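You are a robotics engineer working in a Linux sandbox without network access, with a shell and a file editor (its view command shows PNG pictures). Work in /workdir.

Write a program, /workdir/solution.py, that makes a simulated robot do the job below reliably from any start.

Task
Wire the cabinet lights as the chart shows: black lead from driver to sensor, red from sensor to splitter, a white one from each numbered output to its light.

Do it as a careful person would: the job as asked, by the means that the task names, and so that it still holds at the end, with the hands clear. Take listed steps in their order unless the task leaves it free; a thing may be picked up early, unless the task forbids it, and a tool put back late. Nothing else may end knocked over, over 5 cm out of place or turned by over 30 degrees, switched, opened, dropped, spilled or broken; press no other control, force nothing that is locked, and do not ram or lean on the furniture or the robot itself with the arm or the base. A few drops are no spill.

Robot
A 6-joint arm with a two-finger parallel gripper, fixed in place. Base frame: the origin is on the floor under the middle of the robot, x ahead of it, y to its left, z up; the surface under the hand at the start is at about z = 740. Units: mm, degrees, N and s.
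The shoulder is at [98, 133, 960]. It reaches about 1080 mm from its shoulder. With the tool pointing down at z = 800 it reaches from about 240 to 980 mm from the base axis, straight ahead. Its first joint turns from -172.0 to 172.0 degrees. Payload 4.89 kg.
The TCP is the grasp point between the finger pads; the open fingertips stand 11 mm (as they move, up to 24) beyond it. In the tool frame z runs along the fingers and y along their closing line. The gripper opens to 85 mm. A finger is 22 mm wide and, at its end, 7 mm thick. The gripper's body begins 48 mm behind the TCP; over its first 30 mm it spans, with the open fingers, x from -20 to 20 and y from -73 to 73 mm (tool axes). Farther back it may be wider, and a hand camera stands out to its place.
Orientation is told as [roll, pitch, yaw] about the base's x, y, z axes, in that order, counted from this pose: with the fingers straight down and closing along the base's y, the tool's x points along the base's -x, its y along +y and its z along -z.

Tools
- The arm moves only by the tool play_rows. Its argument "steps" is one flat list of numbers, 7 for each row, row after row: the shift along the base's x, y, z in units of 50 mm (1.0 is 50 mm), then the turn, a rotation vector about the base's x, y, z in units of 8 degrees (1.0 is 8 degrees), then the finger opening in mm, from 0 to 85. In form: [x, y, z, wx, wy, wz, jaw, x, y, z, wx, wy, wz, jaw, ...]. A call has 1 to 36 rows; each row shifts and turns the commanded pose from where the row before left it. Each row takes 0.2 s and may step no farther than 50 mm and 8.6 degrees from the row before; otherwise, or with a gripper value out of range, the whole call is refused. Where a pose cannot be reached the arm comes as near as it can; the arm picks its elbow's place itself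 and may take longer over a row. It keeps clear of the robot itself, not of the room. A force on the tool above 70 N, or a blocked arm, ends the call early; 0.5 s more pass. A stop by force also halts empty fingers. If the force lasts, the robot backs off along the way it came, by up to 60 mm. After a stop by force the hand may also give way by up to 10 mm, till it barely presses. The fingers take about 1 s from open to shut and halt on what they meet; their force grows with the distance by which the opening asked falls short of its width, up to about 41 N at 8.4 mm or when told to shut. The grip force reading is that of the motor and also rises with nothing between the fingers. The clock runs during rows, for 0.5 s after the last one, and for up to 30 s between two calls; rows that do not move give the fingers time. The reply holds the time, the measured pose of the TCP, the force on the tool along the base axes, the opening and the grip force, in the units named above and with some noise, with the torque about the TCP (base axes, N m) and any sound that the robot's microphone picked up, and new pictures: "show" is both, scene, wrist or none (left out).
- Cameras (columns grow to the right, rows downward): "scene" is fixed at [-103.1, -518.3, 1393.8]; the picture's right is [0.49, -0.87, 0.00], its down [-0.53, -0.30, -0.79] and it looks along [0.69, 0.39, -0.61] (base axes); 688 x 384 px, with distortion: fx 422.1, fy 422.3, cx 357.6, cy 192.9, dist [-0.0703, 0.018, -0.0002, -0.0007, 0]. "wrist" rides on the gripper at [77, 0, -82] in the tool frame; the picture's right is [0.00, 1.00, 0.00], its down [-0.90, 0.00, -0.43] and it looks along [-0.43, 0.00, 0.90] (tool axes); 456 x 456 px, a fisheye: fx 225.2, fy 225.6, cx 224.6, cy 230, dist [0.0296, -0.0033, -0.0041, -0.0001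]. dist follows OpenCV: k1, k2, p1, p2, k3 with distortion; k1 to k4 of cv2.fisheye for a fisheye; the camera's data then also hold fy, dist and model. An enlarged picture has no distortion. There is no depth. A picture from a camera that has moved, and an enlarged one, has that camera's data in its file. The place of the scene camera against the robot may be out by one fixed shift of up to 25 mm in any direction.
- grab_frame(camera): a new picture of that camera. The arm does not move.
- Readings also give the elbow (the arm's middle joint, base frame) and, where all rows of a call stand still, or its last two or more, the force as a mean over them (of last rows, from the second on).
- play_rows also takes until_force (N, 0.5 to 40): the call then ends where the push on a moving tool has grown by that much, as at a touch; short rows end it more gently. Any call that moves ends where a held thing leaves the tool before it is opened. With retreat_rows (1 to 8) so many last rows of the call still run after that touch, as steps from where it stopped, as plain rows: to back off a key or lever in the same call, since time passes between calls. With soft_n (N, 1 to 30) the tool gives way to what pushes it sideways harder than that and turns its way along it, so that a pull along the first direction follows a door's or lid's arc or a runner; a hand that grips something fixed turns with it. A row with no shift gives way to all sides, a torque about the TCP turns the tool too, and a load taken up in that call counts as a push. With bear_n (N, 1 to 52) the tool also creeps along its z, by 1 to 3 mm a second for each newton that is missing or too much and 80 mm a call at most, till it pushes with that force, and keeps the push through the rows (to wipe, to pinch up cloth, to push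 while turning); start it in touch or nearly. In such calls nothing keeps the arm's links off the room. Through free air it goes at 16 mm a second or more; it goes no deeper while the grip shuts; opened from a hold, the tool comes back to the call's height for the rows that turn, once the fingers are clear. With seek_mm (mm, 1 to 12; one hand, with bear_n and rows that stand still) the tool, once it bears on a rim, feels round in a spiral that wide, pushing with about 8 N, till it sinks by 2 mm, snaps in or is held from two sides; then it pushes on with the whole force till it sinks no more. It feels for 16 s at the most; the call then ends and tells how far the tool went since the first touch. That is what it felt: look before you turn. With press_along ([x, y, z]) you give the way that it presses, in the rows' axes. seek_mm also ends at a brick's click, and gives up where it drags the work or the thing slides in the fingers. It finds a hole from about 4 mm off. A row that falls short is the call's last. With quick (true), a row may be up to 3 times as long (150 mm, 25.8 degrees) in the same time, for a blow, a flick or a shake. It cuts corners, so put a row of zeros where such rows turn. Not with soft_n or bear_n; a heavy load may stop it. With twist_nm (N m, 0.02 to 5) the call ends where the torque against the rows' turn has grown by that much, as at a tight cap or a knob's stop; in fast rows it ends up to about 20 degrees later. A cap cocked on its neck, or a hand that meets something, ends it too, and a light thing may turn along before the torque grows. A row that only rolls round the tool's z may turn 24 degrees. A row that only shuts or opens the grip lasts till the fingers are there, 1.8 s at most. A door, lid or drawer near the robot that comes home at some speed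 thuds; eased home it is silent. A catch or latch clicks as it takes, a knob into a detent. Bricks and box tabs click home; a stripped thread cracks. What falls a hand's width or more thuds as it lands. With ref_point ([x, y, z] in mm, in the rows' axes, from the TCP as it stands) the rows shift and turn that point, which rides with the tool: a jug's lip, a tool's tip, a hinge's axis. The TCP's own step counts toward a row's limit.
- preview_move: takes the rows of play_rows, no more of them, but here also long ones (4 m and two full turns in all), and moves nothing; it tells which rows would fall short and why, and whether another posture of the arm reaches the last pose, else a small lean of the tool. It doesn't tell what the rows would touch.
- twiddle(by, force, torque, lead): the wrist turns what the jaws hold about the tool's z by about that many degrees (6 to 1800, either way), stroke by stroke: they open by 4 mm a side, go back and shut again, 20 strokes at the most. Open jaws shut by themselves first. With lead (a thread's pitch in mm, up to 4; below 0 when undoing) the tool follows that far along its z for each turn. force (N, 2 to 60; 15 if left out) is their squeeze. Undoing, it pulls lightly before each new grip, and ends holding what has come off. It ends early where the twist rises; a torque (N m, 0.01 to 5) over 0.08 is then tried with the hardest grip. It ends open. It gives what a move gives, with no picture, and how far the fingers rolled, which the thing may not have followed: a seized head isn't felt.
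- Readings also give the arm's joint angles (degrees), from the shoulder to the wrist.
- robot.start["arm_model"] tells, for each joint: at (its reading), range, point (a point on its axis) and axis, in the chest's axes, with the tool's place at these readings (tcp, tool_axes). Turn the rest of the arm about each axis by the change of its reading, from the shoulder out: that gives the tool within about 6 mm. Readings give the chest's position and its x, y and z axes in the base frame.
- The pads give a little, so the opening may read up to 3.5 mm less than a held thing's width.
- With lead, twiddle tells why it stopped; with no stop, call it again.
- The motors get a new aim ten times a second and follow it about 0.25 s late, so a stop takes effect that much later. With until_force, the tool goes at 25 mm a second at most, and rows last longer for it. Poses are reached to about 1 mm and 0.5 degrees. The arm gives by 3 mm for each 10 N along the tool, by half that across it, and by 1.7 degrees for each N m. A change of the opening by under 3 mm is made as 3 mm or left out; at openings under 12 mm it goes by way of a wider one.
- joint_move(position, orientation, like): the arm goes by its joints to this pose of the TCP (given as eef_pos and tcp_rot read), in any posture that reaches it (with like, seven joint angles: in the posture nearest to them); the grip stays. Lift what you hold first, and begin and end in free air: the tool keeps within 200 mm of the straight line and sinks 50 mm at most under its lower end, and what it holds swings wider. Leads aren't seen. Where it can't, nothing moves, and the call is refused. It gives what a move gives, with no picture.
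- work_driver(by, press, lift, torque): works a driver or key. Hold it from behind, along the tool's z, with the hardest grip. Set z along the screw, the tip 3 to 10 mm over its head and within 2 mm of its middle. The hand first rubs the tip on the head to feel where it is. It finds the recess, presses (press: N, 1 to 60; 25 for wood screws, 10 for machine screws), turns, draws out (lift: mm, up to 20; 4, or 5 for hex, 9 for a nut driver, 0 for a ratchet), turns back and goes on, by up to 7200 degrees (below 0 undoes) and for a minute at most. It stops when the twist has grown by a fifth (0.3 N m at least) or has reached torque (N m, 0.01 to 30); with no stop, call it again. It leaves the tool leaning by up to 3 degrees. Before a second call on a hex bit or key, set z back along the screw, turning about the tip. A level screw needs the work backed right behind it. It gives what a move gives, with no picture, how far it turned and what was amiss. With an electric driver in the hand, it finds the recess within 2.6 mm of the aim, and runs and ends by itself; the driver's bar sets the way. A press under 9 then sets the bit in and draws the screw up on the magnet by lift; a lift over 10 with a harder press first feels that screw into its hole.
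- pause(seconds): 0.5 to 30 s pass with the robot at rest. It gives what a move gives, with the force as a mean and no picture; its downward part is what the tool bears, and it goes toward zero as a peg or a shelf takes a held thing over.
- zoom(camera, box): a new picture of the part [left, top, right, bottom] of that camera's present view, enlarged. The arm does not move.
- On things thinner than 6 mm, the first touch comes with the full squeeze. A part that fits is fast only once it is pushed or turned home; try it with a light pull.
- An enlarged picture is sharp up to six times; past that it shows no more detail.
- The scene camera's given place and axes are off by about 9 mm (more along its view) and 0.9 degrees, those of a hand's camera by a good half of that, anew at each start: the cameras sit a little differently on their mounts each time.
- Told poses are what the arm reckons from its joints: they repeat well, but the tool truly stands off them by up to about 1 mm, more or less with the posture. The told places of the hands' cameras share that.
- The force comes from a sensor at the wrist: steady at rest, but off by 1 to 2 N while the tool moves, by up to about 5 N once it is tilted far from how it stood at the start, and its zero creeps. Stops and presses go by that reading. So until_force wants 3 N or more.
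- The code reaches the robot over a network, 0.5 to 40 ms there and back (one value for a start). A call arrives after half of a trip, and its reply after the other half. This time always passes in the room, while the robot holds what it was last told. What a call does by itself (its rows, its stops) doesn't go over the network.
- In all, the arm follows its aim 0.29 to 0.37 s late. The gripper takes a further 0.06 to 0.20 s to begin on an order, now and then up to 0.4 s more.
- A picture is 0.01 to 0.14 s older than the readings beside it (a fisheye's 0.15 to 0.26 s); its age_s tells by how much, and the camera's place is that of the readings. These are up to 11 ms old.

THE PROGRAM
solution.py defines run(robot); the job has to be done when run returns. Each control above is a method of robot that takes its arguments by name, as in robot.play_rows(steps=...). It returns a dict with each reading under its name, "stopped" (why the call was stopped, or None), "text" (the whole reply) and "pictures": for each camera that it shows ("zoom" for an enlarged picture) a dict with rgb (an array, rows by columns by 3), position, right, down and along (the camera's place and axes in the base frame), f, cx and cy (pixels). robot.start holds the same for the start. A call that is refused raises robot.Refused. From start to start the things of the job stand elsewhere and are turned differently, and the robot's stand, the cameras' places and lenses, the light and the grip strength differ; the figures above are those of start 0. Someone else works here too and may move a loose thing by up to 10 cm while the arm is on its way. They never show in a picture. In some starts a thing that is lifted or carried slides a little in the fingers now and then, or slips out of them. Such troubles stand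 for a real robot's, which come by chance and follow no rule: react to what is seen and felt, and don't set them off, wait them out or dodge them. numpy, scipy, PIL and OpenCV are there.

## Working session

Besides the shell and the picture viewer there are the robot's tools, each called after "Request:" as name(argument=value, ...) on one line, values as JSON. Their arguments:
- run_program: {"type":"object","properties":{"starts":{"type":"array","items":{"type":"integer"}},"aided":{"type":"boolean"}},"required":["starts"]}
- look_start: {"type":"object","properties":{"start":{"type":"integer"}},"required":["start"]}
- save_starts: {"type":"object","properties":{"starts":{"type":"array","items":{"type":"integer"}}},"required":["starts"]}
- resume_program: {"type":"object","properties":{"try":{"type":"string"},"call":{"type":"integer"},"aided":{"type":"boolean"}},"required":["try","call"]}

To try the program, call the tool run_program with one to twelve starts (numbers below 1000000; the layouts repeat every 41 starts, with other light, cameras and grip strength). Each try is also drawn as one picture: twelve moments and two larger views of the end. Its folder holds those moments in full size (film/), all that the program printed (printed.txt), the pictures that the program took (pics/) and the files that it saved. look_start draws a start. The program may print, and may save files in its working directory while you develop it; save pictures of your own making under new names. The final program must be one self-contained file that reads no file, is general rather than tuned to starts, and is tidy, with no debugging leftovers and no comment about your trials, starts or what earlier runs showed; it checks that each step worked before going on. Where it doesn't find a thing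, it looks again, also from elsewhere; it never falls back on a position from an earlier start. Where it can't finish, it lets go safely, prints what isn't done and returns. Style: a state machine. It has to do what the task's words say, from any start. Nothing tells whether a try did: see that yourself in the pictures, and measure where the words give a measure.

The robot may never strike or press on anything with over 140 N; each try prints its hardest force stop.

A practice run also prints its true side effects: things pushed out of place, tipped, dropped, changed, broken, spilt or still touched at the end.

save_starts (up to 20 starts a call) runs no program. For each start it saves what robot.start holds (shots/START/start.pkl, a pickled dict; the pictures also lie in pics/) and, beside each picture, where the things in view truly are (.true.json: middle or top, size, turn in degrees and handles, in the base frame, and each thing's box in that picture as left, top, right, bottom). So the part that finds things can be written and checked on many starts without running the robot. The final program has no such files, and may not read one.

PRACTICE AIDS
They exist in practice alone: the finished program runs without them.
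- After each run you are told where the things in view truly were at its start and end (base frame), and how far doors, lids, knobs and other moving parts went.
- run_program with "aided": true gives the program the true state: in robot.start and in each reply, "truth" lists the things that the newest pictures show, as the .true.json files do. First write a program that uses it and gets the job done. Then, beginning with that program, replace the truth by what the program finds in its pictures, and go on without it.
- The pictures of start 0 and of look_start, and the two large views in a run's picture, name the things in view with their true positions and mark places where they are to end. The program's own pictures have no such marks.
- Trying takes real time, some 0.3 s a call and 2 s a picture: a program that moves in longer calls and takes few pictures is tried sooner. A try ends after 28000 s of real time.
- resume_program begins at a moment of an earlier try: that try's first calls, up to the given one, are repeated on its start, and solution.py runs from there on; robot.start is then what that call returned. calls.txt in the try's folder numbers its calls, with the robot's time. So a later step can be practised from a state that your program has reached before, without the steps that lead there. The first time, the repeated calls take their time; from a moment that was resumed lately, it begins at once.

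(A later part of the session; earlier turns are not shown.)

Request:
run_program(starts=[111,137,112,114,115,116,117,120,121,102,113,119])

```text
start 111: the program ran to its end; ended at 1041 s after 536 calls; force stops 0; side effects: none; picture: runs/021_start111/film.png
truly, at the start (base frame, mm): black lead middle [471.0, -558.0, 743.0]; black plug middle [598.0, -555.0, 747.0], turned -170.0 degrees; black plug middle [345.0, -566.0, 747.0], turned -175.0 degrees; red lead middle [122.0, -502.0, 743.0]; red plug middle [257.0, -515.0, 747.0], turned -175.0 degrees; red plug middle [-13.0, -477.0, 747.0], turned -156.0 degrees; white lead middle [431.0, -533.0, 742.0]; white plug middle [698.0, -520.0, 747.0], turned -152.0 degrees; white plug middle [164.0, -547.0, 747.0], turned -164.0 degrees; white lead middle [173.0, -481.0, 742.0]; white plug middle [436.0, -524.0, 749.0], turned -81.0 degrees; white plug middle [-89.0, -428.0, 747.0], turned 116.0 degrees; white lead middle [326.0, -401.0, 742.0]; white plug middle [586.0, -369.0, 747.0], turned -154.0 degrees; white plug middle [66.0, -450.0, 747.0], turned -149.0 degrees; white lead middle [273.0, -412.0, 743.0]
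truly, at the end (base frame, mm): black lead middle [580.0, -495.0, 763.0]; black plug middle [625.0, -562.0, 777.0], turned -129.0 degrees; black plug middle [545.0, -562.0, 777.0], turned 127.0 degrees; red lead middle [456.0, -489.0, 766.0]; red plug middle [505.0, -562.0, 777.0], turned -92.0 degrees; red plug middle [425.0, -562.0, 777.0], turned 89.0 degrees; white lead middle [173.0, -452.0, 752.0]; white plug middle [300.0, -562.0, 777.0], turned -49.0 degrees; white plug middle [5.0, -562.0, 777.0], turned 0.0 degrees; white lead middle [90.0, -453.0, 752.0]; white plug middle [264.0, -562.0, 777.0], turned -46.0 degrees; white plug middle [-80.0, -562.0, 777.0], turned 1.0 degrees; white lead middle [266.0, -429.0, 755.0]; white plug middle [372.0, -562.0, 777.0], turned -68.0 degrees; white plug middle [175.0, -562.0, 777.0], turned 98.0 degrees; white lead middle [211.0, -434.0, 755.0]
END seated 12 rounds 20 real 1748

start 137: the program ran to its end; ended at 720 s after 409 calls; force stops 0; side effects: none; picture: runs/021_start137/film.png
truly, at the start (base frame, mm): black lead middle [539.0, -586.0, 743.0]; black plug middle [666.0, -590.0, 747.0], turned -171.0 degrees; black plug middle [412.0, -582.0, 747.0], turned -168.0 degrees; red lead middle [170.0, -561.0, 743.0]; red plug middle [306.0, -570.0, 747.0], turned -170.0 degrees; red plug middle [33.0, -553.0, 747.0], turned -162.0 degrees; white lead middle [516.0, -607.0, 743.0]; white plug middle [783.0, -613.0, 747.0], turned -78.0 degrees; white plug middle [249.0, -598.0, 747.0], turned -157.0 degrees; white lead middle [313.0, -604.0, 743.0]; white plug middle [577.0, -570.0, 747.0], turned -168.0 degrees; white plug middle [46.0, -617.0, 747.0], turned -172.0 degrees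; white lead middle [297.0, -439.0, 742.0]; white plug middle [563.0, -435.0, 747.0], turned -160.0 degrees; white plug middle [30.0, -443.0, 747.0], turned -166.0 degrees; white lead middle [215.0, -479.0, 742.0]
truly, at the end (base frame, mm): black lead middle [629.0, -545.0, 764.0]; black plug middle [675.0, -612.0, 777.0], turned 105.0 degrees; black plug middle [595.0, -612.0, 777.0], turned -159.0 degrees; red lead middle [508.0, -538.0, 767.0]; red plug middle [555.0, -612.0, 777.0], turned 0.0 degrees; red plug middle [475.0, -612.0, 777.0], turned 62.0 degrees; white lead middle [167.0, -511.0, 755.0]; white plug middle [314.0, -612.0, 777.0], turned -151.0 degrees; white plug middle [-30.0, -612.0, 777.0], turned 2.0 degrees; white lead middle [222.0, -441.0, 749.0]; white plug middle [309.0, -517.0, 747.0], turned 149.0 degrees; white plug middle [225.0, -612.0, 777.0], turned 6.0 degrees; white lead middle [260.0, -485.0, 756.0]; white plug middle [386.0, -612.0, 777.0], turned -88.0 degrees; white plug middle [140.0, -612.0, 777.0], turned 114.0 degrees; white lead middle [204.0, -497.0, 750.0]
END seated 11 rounds 23 real 1452

start 112: the program ran to its end; ended at 786 s after 428 calls; force stops 0; side effects: none; picture: runs/021_start112/film.png
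truly, at the start (base frame, mm): black lead middle [683.0, 478.0, 743.0]; black plug middle [692.0, 605.0, 747.0], turned -66.0 degrees; black plug middle [677.0, 351.0, 747.0], turned -70.0 degrees; red lead middle [617.0, 176.0, 743.0]; red plug middle [595.0, 311.0, 747.0], turned -68.0 degrees; red plug middle [640.0, 41.0, 747.0], turned -59.0 degrees; white lead middle [704.0, 430.0, 742.0]; white plug middle [695.0, 697.0, 747.0], turned -71.0 degrees; white plug middle [711.0, 164.0, 747.0], turned -76.0 degrees; white lead middle [586.0, 221.0, 743.0]; white plug middle [567.0, 483.0, 747.0], turned -101.0 degrees; white plug middle [611.0, -41.0, 747.0], turned -69.0 degrees; white lead middle [548.0, 343.0, 743.0]; white plug middle [516.0, 607.0, 747.0], turned -63.0 degrees; white plug middle [600.0, 83.0, 751.0], turned 164.0 degrees; white lead middle [528.0, 204.0, 742.0]
truly, at the end (base frame, mm): black lead middle [643.0, 579.0, 769.0]; black plug middle [711.0, 625.0, 777.0], turned 95.0 degrees; black plug middle [712.0, 545.0, 777.0], turned -110.0 degrees; red lead middle [638.0, 457.0, 767.0]; red plug middle [712.0, 505.0, 777.0], turned -7.0 degrees; red plug middle [712.0, 425.0, 777.0], turned 154.0 degrees; white lead middle [604.0, 83.0, 753.0]; white plug middle [712.0, 264.0, 777.0], turned 49.0 degrees; white plug middle [712.0, -80.0, 777.0], turned -179.0 degrees; white lead middle [601.0, 247.0, 753.0]; white plug middle [712.0, 336.0, 777.0], turned 108.0 degrees; white plug middle [711.0, 90.0, 776.0], turned -112.0 degrees; white lead middle [580.0, 286.0, 753.0]; white plug middle [712.0, 372.0, 777.0], turned -6.0 degrees; white plug middle [711.0, 175.0, 777.0], turned 94.0 degrees; white lead middle [619.0, 171.0, 760.0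]
END seated 12 rounds 24 real 1378

start 114: the program ran to its end; ended at 1095 s after 560 calls; force stops 0; side effects: none; picture: runs/021_start114/film.png
truly, at the start (base frame, mm): black lead middle [553.0, -502.0, 743.0]; black plug middle [680.0, -490.0, 747.0], turned -175.0 degrees; black plug middle [427.0, -513.0, 747.0], turned -156.0 degrees; red lead middle [217.0, -471.0, 743.0]; red plug middle [354.0, -467.0, 747.0], turned -174.0 degrees; red plug middle [80.0, -482.0, 747.0], turned -164.0 degrees; white lead middle [456.0, -453.0, 742.0]; white plug middle [719.0, -411.0, 747.0], turned -151.0 degrees; white plug middle [194.0, -499.0, 747.0], turned -143.0 degrees; white lead middle [330.0, -372.0, 742.0]; white plug middle [597.0, -368.0, 747.0], turned -160.0 degrees; white plug middle [64.0, -375.0, 747.0], turned -167.0 degrees; white lead middle [329.0, -452.0, 743.0]; white plug middle [594.0, -479.0, 747.0], turned 80.0 degrees; white plug middle [65.0, -413.0, 747.0], turned -158.0 degrees; white lead middle [179.0, -334.0, 742.0]
truly, at the end (base frame, mm): black lead middle [627.0, -444.0, 767.0]; black plug middle [675.0, -512.0, 777.0], turned -35.0 degrees; black plug middle [595.0, -512.0, 777.0], turned -99.0 degrees; red lead middle [506.0, -439.0, 766.0]; red plug middle [555.0, -512.0, 777.0], turned -142.0 degrees; red plug middle [475.0, -512.0, 777.0], turned 43.0 degrees; white lead middle [131.0, -406.0, 752.0]; white plug middle [314.0, -512.0, 777.0], turned -138.0 degrees; white plug middle [-30.0, -512.0, 777.0], turned 1.0 degrees; white lead middle [333.0, -383.0, 753.0]; white plug middle [422.0, -512.0, 777.0], turned -97.0 degrees; white plug middle [225.0, -512.0, 776.0], turned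 94.0 degrees; white lead middle [168.0, -438.0, 753.0]; white plug middle [350.0, -512.0, 777.0], turned -79.0 degrees; white plug middle [55.0, -512.0, 777.0], turned 1.0 degrees; white lead middle [263.0, -383.0, 755.0]
END seated 12 rounds 22 real 1739

start 115: the program ran to its end; ended at 741 s after 423 calls; force stops 0; side effects: none; picture: runs/021_start115/film.png
truly, at the start (base frame, mm): black lead middle [578.0, 604.0, 745.0]; black plug middle [590.0, 730.0, 747.0], turned -165.0 degrees; black plug middle [554.0, 480.0, 747.0], turned -104.0 degrees; red lead middle [577.0, 225.0, 743.0]; red plug middle [567.0, 362.0, 747.0], turned -72.0 degrees; red plug middle [588.0, 89.0, 747.0], turned -64.0 degrees; white lead middle [584.0, 489.0, 742.0]; white plug middle [552.0, 754.0, 747.0], turned -65.0 degrees; white plug middle [615.0, 224.0, 747.0], turned -61.0 degrees; white lead middle [525.0, 216.0, 742.0]; white plug middle [537.0, 483.0, 747.0], turned -91.0 degrees; white plug middle [511.0, -50.0, 747.0], turned -82.0 degrees; white lead middle [467.0, 383.0, 742.0]; white plug middle [430.0, 647.0, 747.0], turned -64.0 degrees; white plug middle [508.0, 120.0, 747.0], turned -69.0 degrees; white lead middle [429.0, 334.0, 743.0]
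truly, at the end (base frame, mm): black lead middle [543.0, 629.0, 768.0]; black plug middle [612.0, 675.0, 777.0], turned 88.0 degrees; black plug middle [612.0, 595.0, 777.0], turned -169.0 degrees; red lead middle [538.0, 506.0, 767.0]; red plug middle [612.0, 555.0, 777.0], turned -56.0 degrees; red plug middle [611.0, 475.0, 777.0], turned -11.0 degrees; white lead middle [519.0, 181.0, 755.0]; white plug middle [612.0, 350.0, 777.0], turned -67.0 degrees; white plug middle [611.0, -30.0, 777.0], turned 101.0 degrees; white lead middle [498.0, 185.0, 760.0]; white plug middle [612.0, 314.0, 777.0], turned 61.0 degrees; white plug middle [612.0, 55.0, 777.0], turned 158.0 degrees; white lead middle [479.0, 319.0, 755.0]; white plug middle [612.0, 422.0, 777.0], turned 19.0 degrees; white plug middle [611.0, 225.0, 777.0], turned -178.0 degrees; white lead middle [484.0, 259.0, 754.0]
END seated 12 rounds 20 real 1422

start 116: the program ran to its end; ended at 822 s after 462 calls; force stops 0; side effects: none; picture: runs/021_start116/film.png
truly, at the start (base frame, mm): black lead middle [621.0, -531.0, 743.0]; black plug middle [745.0, -557.0, 747.0], turned -177.0 degrees; black plug middle [497.0, -504.0, 747.0], turned -179.0 degrees; red lead middle [225.0, -510.0, 743.0]; red plug middle [361.0, -506.0, 747.0], turned -164.0 degrees; red plug middle [88.0, -515.0, 747.0], turned -157.0 degrees; white lead middle [498.0, -466.0, 742.0]; white plug middle [765.0, -464.0, 747.0], turned -161.0 degrees; white plug middle [232.0, -467.0, 747.0], turned -167.0 degrees; white lead middle [301.0, -487.0, 742.0]; white plug middle [561.0, -546.0, 747.0], turned -174.0 degrees; white plug middle [41.0, -428.0, 747.0], turned 180.0 degrees; white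 lead middle [612.0, -398.0, 742.0]; white plug middle [880.0, -400.0, 747.0], turned -150.0 degrees; white plug middle [345.0, -402.0, 747.0], turned -156.0 degrees; white lead middle [443.0, -378.0, 742.0]
truly, at the end (base frame, mm): black lead middle [729.0, -493.0, 770.0]; black plug middle [775.0, -561.0, 777.0], turned 72.0 degrees; black plug middle [695.0, -562.0, 777.0], turned -132.0 degrees; red lead middle [603.0, -490.0, 765.0]; red plug middle [655.0, -562.0, 777.0], turned -28.0 degrees; red plug middle [575.0, -562.0, 777.0], turned 84.0 degrees; white lead middle [304.0, -443.0, 753.0]; white plug middle [450.0, -562.0, 777.0], turned 72.0 degrees; white plug middle [155.0, -562.0, 777.0], turned 111.0 degrees; white lead middle [226.0, -461.0, 752.0]; white plug middle [414.0, -562.0, 777.0], turned 4.0 degrees; white plug middle [70.0, -562.0, 777.0], turned 4.0 degrees; white lead middle [448.0, -435.0, 754.0]; white plug middle [522.0, -562.0, 777.0], turned 125.0 degrees; white plug middle [325.0, -562.0, 777.0], turned 95.0 degrees; white lead middle [375.0, -458.0, 757.0]
END seated 12 rounds 28 real 1368

start 117: the program ran to its end; ended at 1161 s after 605 calls; force stops 0; side effects: none; picture: runs/021_start117/film.png
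truly, at the start (base frame, mm): black lead middle [458.0, -554.0, 743.0]; black plug middle [584.0, -564.0, 747.0], turned -170.0 degrees; black plug middle [332.0, -543.0, 747.0], turned -172.0 degrees; red lead middle [95.0, -540.0, 743.0]; red plug middle [232.0, -543.0, 747.0], turned -168.0 degrees; red plug middle [-41.0, -539.0, 747.0], turned -160.0 degrees; white lead middle [439.0, -475.0, 742.0]; white plug middle [705.0, -453.0, 747.0], turned -156.0 degrees; white plug middle [173.0, -495.0, 747.0], turned -163.0 degrees; white lead middle [316.0, -378.0, 743.0]; white plug middle [575.0, -346.0, 747.0], turned -77.0 degrees; white plug middle [69.0, -315.0, 747.0], turned 50.0 degrees; white lead middle [249.0, -463.0, 743.0]; white plug middle [515.0, -443.0, 747.0], turned -179.0 degrees; white plug middle [-15.0, -484.0, 747.0], turned -167.0 degrees; white lead middle [151.0, -438.0, 743.0]
truly, at the end (base frame, mm): black lead middle [579.0, -493.0, 768.0]; black plug middle [625.0, -562.0, 777.0], turned -96.0 degrees; black plug middle [545.0, -562.0, 777.0], turned 52.0 degrees; red lead middle [456.0, -488.0, 767.0]; red plug middle [505.0, -562.0, 777.0], turned -41.0 degrees; red plug middle [425.0, -562.0, 777.0], turned 60.0 degrees; white lead middle [186.0, -456.0, 756.0]; white plug middle [372.0, -562.0, 777.0], turned -34.0 degrees; white plug middle [5.0, -562.0, 777.0], turned 1.0 degrees; white lead middle [228.0, -452.0, 756.0]; white plug middle [336.0, -562.0, 777.0], turned -131.0 degrees; white plug middle [175.0, -562.0, 777.0], turned 57.0 degrees; white lead middle [106.0, -461.0, 753.0]; white plug middle [264.0, -562.0, 777.0], turned -27.0 degrees; white plug middle [-80.0, -562.0, 777.0], turned 3.0 degrees; white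 lead middle [217.0, -443.0, 753.0]
END seated 12 rounds 24 real 2047

start 120: the program ran to its end; ended at 676 s after 379 calls; force stops 0; side effects: none; picture: runs/021_start120/film.png
truly, at the start (base frame, mm): black lead middle [498.0, -474.0, 743.0]; black plug middle [597.0, -395.0, 747.0], turned -126.0 degrees; black plug middle [399.0, -553.0, 747.0], turned -127.0 degrees; red lead middle [198.0, -778.0, 743.0]; red plug middle [277.0, -666.0, 747.0], turned 74.0 degrees; red plug middle [119.0, -890.0, 747.0], turned 32.0 degrees; white lead middle [358.0, -571.0, 743.0]; white plug middle [496.0, -344.0, 747.0], turned -147.0 degrees; white plug middle [214.0, -794.0, 747.0], turned -111.0 degrees; white lead middle [280.0, -509.0, 742.0]; white plug middle [430.0, -288.0, 747.0], turned -105.0 degrees; white plug middle [130.0, -729.0, 747.0], turned -111.0 degrees; white lead middle [401.0, -514.0, 744.0]; white plug middle [545.0, -293.0, 747.0], turned -107.0 degrees; white plug middle [266.0, -740.0, 747.0], turned -111.0 degrees; white lead middle [106.0, -635.0, 742.0]
truly, at the end (base frame, mm): black lead middle [510.0, -399.0, 771.0]; black plug middle [592.0, -414.0, 777.0], turned 56.0 degrees; black plug middle [535.0, -471.0, 778.0], turned -47.0 degrees; red lead middle [421.0, -481.0, 767.0]; red plug middle [507.0, -499.0, 777.0], turned 23.0 degrees; red plug middle [450.0, -556.0, 777.0], turned 74.0 degrees; white lead middle [139.0, -715.0, 752.0]; white plug middle [336.0, -670.0, 776.0], turned -51.0 degrees; white plug middle [93.0, -913.0, 777.0], turned 49.0 degrees; white lead middle [262.0, -561.0, 753.0]; white plug middle [413.0, -594.0, 777.0], turned -163.0 degrees; white plug middle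 [274.0, -733.0, 777.0], turned 142.0 degrees; white lead middle [255.0, -670.0, 752.0]; white plug middle [387.0, -619.0, 777.0], turned 140.0 degrees; white plug middle [214.0, -793.0, 777.0], turned 131.0 degrees; white lead middle [170.0, -666.0, 755.0]
END seated 12 rounds 16 real 1215

start 121: the program ran to its end; ended at 1187 s after 601 calls; force stops 0; side effects: none; picture: runs/021_start121/film.png
truly, at the start (base frame, mm): black lead middle [650.0, -491.0, 743.0]; black plug middle [773.0, -472.0, 747.0], turned -161.0 degrees; black plug middle [524.0, -498.0, 747.0], turned -165.0 degrees; red lead middle [327.0, -439.0, 743.0]; red plug middle [464.0, -441.0, 747.0], turned -166.0 degrees; red plug middle [190.0, -430.0, 747.0], turned -159.0 degrees; white lead middle [629.0, -500.0, 743.0]; white plug middle [895.0, -483.0, 747.0], turned -171.0 degrees; white plug middle [364.0, -514.0, 747.0], turned -144.0 degrees; white lead middle [369.0, -462.0, 743.0]; white plug middle [632.0, -496.0, 752.0], turned -16.0 degrees; white plug middle [103.0, -434.0, 747.0], turned -160.0 degrees; white lead middle [513.0, -450.0, 742.0]; white plug middle [774.0, -401.0, 747.0], turned -152.0 degrees; white plug middle [251.0, -498.0, 747.0], turned -155.0 degrees; white lead middle [457.0, -278.0, 742.0]
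truly, at the end (base frame, mm): black lead middle [725.0, -449.0, 759.0]; black plug middle [775.0, -512.0, 777.0], turned -132.0 degrees; black plug middle [695.0, -512.0, 777.0], turned 29.0 degrees; red lead middle [608.0, -440.0, 762.0]; red plug middle [655.0, -512.0, 777.0], turned -154.0 degrees; red plug middle [575.0, -512.0, 777.0], turned 129.0 degrees; white lead middle [340.0, -432.0, 753.0]; white plug middle [486.0, -512.0, 777.0], turned 3.0 degrees; white plug middle [240.0, -512.0, 777.0], turned -180.0 degrees; white lead middle [298.0, -407.0, 755.0]; white plug middle [450.0, -512.0, 777.0], turned 0.0 degrees; white plug middle [155.0, -512.0, 777.0], turned 0.0 degrees; white lead middle [243.0, -401.0, 753.0]; white plug middle [414.0, -512.0, 777.0], turned -143.0 degrees; white plug middle [70.0, -512.0, 777.0], turned 2.0 degrees; white lead middle [507.0, -474.0, 747.0]
END seated 11 rounds 30 real 2333

start 102: the program ran to its end; ended at 1537 s after 815 calls; force stops 0; side effects: none; picture: runs/021_start102/film.png
truly, at the start (base frame, mm): black lead middle [201.0, 532.0, 743.0]; black plug middle [75.0, 522.0, 747.0], turned 19.0 degrees; black plug middle [328.0, 542.0, 747.0], turned 18.0 degrees; red lead middle [597.0, 499.0, 744.0]; red plug middle [464.0, 528.0, 747.0], turned -57.0 degrees; red plug middle [729.0, 475.0, 747.0], turned 4.0 degrees; white lead middle [404.0, 531.0, 742.0]; white plug middle [141.0, 490.0, 747.0], turned 41.0 degrees; white plug middle [668.0, 566.0, 747.0], turned 53.0 degrees; white lead middle [568.0, 484.0, 742.0]; white plug middle [309.0, 427.0, 747.0], turned 19.0 degrees; white plug middle [828.0, 539.0, 747.0], turned 24.0 degrees; white lead middle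 [284.0, 393.0, 742.0]; white plug middle [18.0, 394.0, 747.0], turned 19.0 degrees; white plug middle [551.0, 391.0, 747.0], turned 12.0 degrees; white lead middle [647.0, 451.0, 743.0]
truly, at the end (base frame, mm): black lead middle [172.0, 494.0, 768.0]; black plug middle [125.0, 562.0, 777.0], turned 87.0 degrees; black plug middle [205.0, 562.0, 777.0], turned -24.0 degrees; red lead middle [295.0, 488.0, 769.0]; red plug middle [245.0, 562.0, 777.0], turned 101.0 degrees; red plug middle [325.0, 561.0, 778.0], turned 88.0 degrees; white lead middle [655.0, 463.0, 751.0]; white plug middle [486.0, 562.0, 777.0], turned -71.0 degrees; white plug middle [830.0, 562.0, 777.0], turned -177.0 degrees; white lead middle [567.0, 442.0, 754.0]; white plug middle [414.0, 562.0, 777.0], turned -110.0 degrees; white plug middle [660.0, 562.0, 777.0], turned -75.0 degrees; white lead middle [458.0, 432.0, 754.0]; white plug middle [378.0, 562.0, 777.0], turned -179.0 degrees; white plug middle [575.0, 562.0, 777.0], turned -72.0 degrees; white lead middle [591.0, 451.0, 754.0]
END seated 12 rounds 46 real 2995

start 113: the program ran to its end; ended at 742 s after 407 calls; force stops 0; side effects: none; picture: runs/021_start113/film.png
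truly, at the start (base frame, mm): black lead middle [720.0, -589.0, 745.0]; black plug middle [846.0, -606.0, 747.0], turned 116.0 degrees; black plug middle [595.0, -571.0, 747.0], turned -175.0 degrees; red lead middle [360.0, -634.0, 743.0]; red plug middle [497.0, -625.0, 747.0], turned -166.0 degrees; red plug middle [224.0, -645.0, 747.0], turned -155.0 degrees; white lead middle [552.0, -616.0, 742.0]; white plug middle [811.0, -573.0, 747.0], turned -162.0 degrees; white plug middle [294.0, -665.0, 747.0], turned -166.0 degrees; white lead middle [377.0, -544.0, 742.0]; white plug middle [643.0, -530.0, 747.0], turned -158.0 degrees; white plug middle [111.0, -561.0, 747.0], turned -178.0 degrees; white lead middle [454.0, -600.0, 743.0]; white plug middle [716.0, -639.0, 747.0], turned 134.0 degrees; white plug middle [190.0, -602.0, 747.0], turned -176.0 degrees; white lead middle [424.0, -464.0, 742.0]
truly, at the end (base frame, mm): black lead middle [730.0, -593.0, 768.0]; black plug middle [775.0, -662.0, 777.0], turned -2.0 degrees; black plug middle [695.0, -662.0, 777.0], turned -179.0 degrees; red lead middle [607.0, -589.0, 766.0]; red plug middle [655.0, -662.0, 777.0], turned -93.0 degrees; red plug middle [575.0, -662.0, 777.0], turned 57.0 degrees; white lead middle [316.0, -551.0, 756.0]; white plug middle [450.0, -662.0, 777.0], turned 90.0 degrees; white plug middle [155.0, -662.0, 777.0], turned 96.0 degrees; white lead middle [405.0, -534.0, 755.0]; white plug middle [522.0, -662.0, 777.0], turned 89.0 degrees; white plug middle [325.0, -661.0, 777.0], turned -35.0 degrees; white lead middle [249.0, -553.0, 754.0]; white plug middle [414.0, -662.0, 777.0], turned -107.0 degrees; white plug middle [70.0, -662.0, 777.0], turned 112.0 degrees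; white lead middle [381.0, -538.0, 754.0]
END seated 12 rounds 18 real 1304

start 119: the program ran to its end; ended at 748 s after 407 calls; force stops 0; side effects: none; picture: runs/021_start119/film.png
truly, at the start (base frame, mm): black lead middle [563.0, -449.0, 743.0]; black plug middle [689.0, -445.0, 747.0], turned -178.0 degrees; black plug middle [436.0, -452.0, 747.0], turned -177.0 degrees; red lead middle [141.0, -533.0, 743.0]; red plug middle [275.0, -561.0, 747.0], turned -178.0 degrees; red plug middle [7.0, -505.0, 747.0], turned -170.0 degrees; white lead middle [479.0, -467.0, 743.0]; white plug middle [739.0, -522.0, 747.0], turned 176.0 degrees; white plug middle [219.0, -412.0, 747.0], turned -161.0 degrees; white lead middle [290.0, -425.0, 743.0]; white plug middle [540.0, -428.0, 747.0], turned 174.0 degrees; white plug middle [44.0, -403.0, 747.0], turned -172.0 degrees; white lead middle [412.0, -369.0, 742.0]; white plug middle [678.0, -348.0, 747.0], turned -155.0 degrees; white plug middle [146.0, -391.0, 747.0], turned -157.0 degrees; white lead middle [165.0, -420.0, 743.0]
truly, at the end (base frame, mm): black lead middle [630.0, -493.0, 770.0]; black plug middle [675.0, -562.0, 777.0], turned -86.0 degrees; black plug middle [595.0, -562.0, 777.0], turned -5.0 degrees; red lead middle [507.0, -488.0, 764.0]; red plug middle [555.0, -562.0, 777.0], turned -47.0 degrees; red plug middle [475.0, -561.0, 776.0], turned 88.0 degrees; white lead middle [134.0, -456.0, 751.0]; white plug middle [314.0, -562.0, 777.0], turned -65.0 degrees; white plug middle [-30.0, -562.0, 777.0], turned 1.0 degrees; white lead middle [288.0, -446.0, 754.0]; white plug middle [386.0, -562.0, 777.0], turned 86.0 degrees; white plug middle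 [140.0, -562.0, 777.0], turned 69.0 degrees; white lead middle [322.0, -428.0, 756.0]; white plug middle [422.0, -562.0, 777.0], turned 68.0 degrees; white plug middle [225.0, -562.0, 777.0], turned 81.0 degrees; white lead middle [199.0, -441.0, 754.0]
END seated 12 rounds 20 real 1313
```

```bash
cd /workdir; ls runs | tail -20; wc -l src/*.py; cat src/z_dev.py; cat dev/odd.sh dev/brief.sh
```

```text
019_start23
019_start25
019_start26
019_start27
019_start28
019_start29
020_start26
020_start29
021_start102
021_start111
021_start112
021_start113
021_start114
021_start115
021_start116
021_start117
021_start119
021_start120
021_start121
021_start137
  178 src/a_head.py
   90 src/b_rail.py
  267 src/c_leads.py
  144 src/e_hand.py
  281 src/f_plan.py
  378 src/g_job.py
   14 src/z_collect.py
   64 src/z_dev.py
 1416 total


# ---- development hooks
import pickle, time, traceback
LOG = []; KEEP = []
_out = open('dev.txt', 'w'); _print = print
def print(*a): _print(*a, file=_out, flush=True)
def _d(v): return dict(v.__dict__)
_top_view = top_view
def top_view(views, low, high, cell):
    t = _top_view(views, low, high, cell); JOB.last = (views, t); return t
def _picture(job, n):
    views, top = job.last
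    g = level_grid(np.arange(-250, 910, 0.8), np.arange(40, -300, -0.8), 0.0)
    best = np.full(g.shape[:2], -1e9); out = np.zeros(g.shape, np.uint8)
    for t in views:
        im, m = t.sample(g); k = m > best; out[k] = im[k]; best[k] = m[k]
    px = lambda P: ((top.locate(top.project(P), 0.0)[..., :2] - [-250, 40]) / [0.8, -0.8]).round().astype(np.int32)
    cols = [(0, 200, 255), (0, 255, 0), (255, 0, 255), (0, 0, 255), (255, 255, 0), (0, 128, 128)]
    for k, p in enumerate(job.bench.firsts):
        cv2.polylines(out, [px(job.bench.lines[p][0])], False, cols[k % 6], 1)
    cv2.putText(out, str(n), (5, 25), 0, 0.8, (255, 0, 0), 2)
    cv2.imwrite('top%02d.jpg' % n, out[..., ::-1])
def run(robot):
    global JOB
    job = JOB = Job(robot); hand = job.hand; state = State.FIND_RAIL; t0 = time.time()
    calls = [0]
    for name in ('play_rows', 'zoom', 'grab_frame', 'pause'):
        def counted(f=getattr(robot, name), name=name, **k):
            calls[0] += 1; r = f(**k)
            if name == 'play_rows' and (r['stopped'] or r.get('heard') or state is State.PUSH_HOME or 'out of reach' in r['text']):
                print('      #%d' % calls[0], hand.rail.from_base(r['eef_pos']).round(1), (np.array(r.get('mean force', r['wrist_force'])) @ hand.rail.axes).round(1), r['width'], r.get('heard', ''), str(r['stopped'] or '').replace('the force on the tool changed by as much as','touch')[:90], r.get('out of reach, approached as far as the arm can', ''))
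            return r
        setattr(hand, 'robot', hand.robot if hand.robot is not robot else type('R', (), {})())
        setattr(hand.robot, name, counted)
    try:
        while state is not State.DONE:
            if FORCE_POP and state is State.CHOOSE and len(job.seated) == 12 and FORCE_POP.pop() and job.rounds % 2: hand.popped = True
            nxt = getattr(job, state.name.lower())()
            info = ''
            if state is State.CALIBRATE: info = str((hand.rail, hand.mount.round(2)))
            if state is State.SURVEY and nxt is State.CHOOSE:
                _picture(job, job.rounds)
                LOG.append(dict(kind='survey', n=job.rounds, views=[_d(v) for v in job.last[0]], seated=list(job.seated), rail=_d(hand.rail), plugs=[(p.colour, p.socket, p.position, p.heading, p.score, id(p.name), id(p.mate.name), p.margin) for p in job.bench.plugs])); KEEP.append(job.bench.plugs)
                info = 'R%d ' % job.rounds + ' '.join('%s%s/%.0f' % (p.colour[0], '*' if p.socket and p.mate.socket else '%.2f' % min(p.score, p.mate.score), min(p.margin, 999)) for p in job.bench.firsts)
            if state is State.CHOOSE and nxt is State.APPROACH:
                h = job.hold; info = '%s | %s %s %s h%.0f c%.1f j%.0f g%.1f a%.0f,%.0f %s' % (job.socket or 'SHIFT', h.kind.name.lower(), h.plug.colour[0], h.point[:2].round(), h.heading, h.cost, h.jaw, h.gap, *h.offset, h.tilt if any(h.tilt) else '') + ' way %s' % ' '.join(str(w) for w in np.round(job.way).astype(int).tolist()) + (' exp %s' % job.outcome[1][[2, -3], :2].round().astype(int).tolist() if job.outcome[1] is not None else '')
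            if state is State.APPROACH:
                LOG.append(dict(kind='near', n=job.rounds, views=[_d(v) for v in job.last[0]], hold=(job.hold.kind.name, job.hold.plug.colour, job.hold.point, job.hold.heading)))
                info = '%s h%.0f' % (job.hold.point[:2].round(1), job.hold.heading)
            if state is State.TAKE: info = 'w%.1f z%.1f' % (hand.width, hand.position[2])
            if state is State.CARRY and nxt is State.PUSH_HOME and INHAND:
                v = hand.corrected(hand.zoom(hand.position + np.array([[x, y, z] for x in (-30, 32) for y in (-20, 20) for z in (12, 26)]) @ hand.axes.T))
                LOG.append(dict(kind='hand', n=job.rounds, views=[_d(v)], pose=(hand.position, hand.axes), colour=job.hold.plug.colour, along=job.hold.offset[0]))
            if info or nxt in (State.SURVEY, State.LET_GO, State.FINISH) and state is not State.LET_GO:
                print('#%d %.0fs %s>%s %s' % (calls[0], hand.reading['clock'], state.name, nxt.name, info))
            state = nxt
    except Exception:
        traceback.print_exc(); print(traceback.format_exc())
    pickle.dump(LOG, open('log.pkl', 'wb'))
    print('END seated', len(job.seated), 'rounds', job.rounds)
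    _print('END seated', len(job.seated), 'rounds', job.rounds, 'real %.0f' % (time.time() - t0))
INHAND = False
FORCE_POP = [1]
#!/bin/sh
# rounds that were not a plain, first-time insertion
/workdir/dev/brief.sh $1 | awk '!(/snap/ && !/touch|left|row |pop|thud|LET_GO/) && !/FINISH/ && NF' | sed 's/b\*\/0 //; s/r\*\/0 //; s/w\*\/0 //g; s/was asked//g; s/ exp \[\[[^;]*;/ ;/' | cut -c1-330
#!/bin/sh
# brief.sh run [from] [to]
cut -c1-170 /workdir/runs/$1/dev.txt | awk -v a=${2:-0} -v b=${3:-999} '/SURVEY>CHOOSE R/{r=substr($4,2)+0} r>=a && r<=b' | grep -v "APPROACH>TAKE\|SHIFT>LET_GO\|PUSH_HOME>LET_GO\|CALIBRATE" | grep -v "^      #.*14\.[0-9]   $" | sed 's/; the commanded.*//; s/(the readings.*//; s/SURVEY>CHOOSE //; s/CHOOSE>APPROACH //; s/(0.0, 0.0, 0.0)//; s/(0, 0, 0)//; s/stopped in row//' | awk '{ if ($3 ~ /^R[0-9]+$/) printf "\n%s", $0; else { if ($2 ~ /s$/) {$1="";$2=""}; gsub(/ +/," "); printf " ;%s", $0} } END{print ""}'
```

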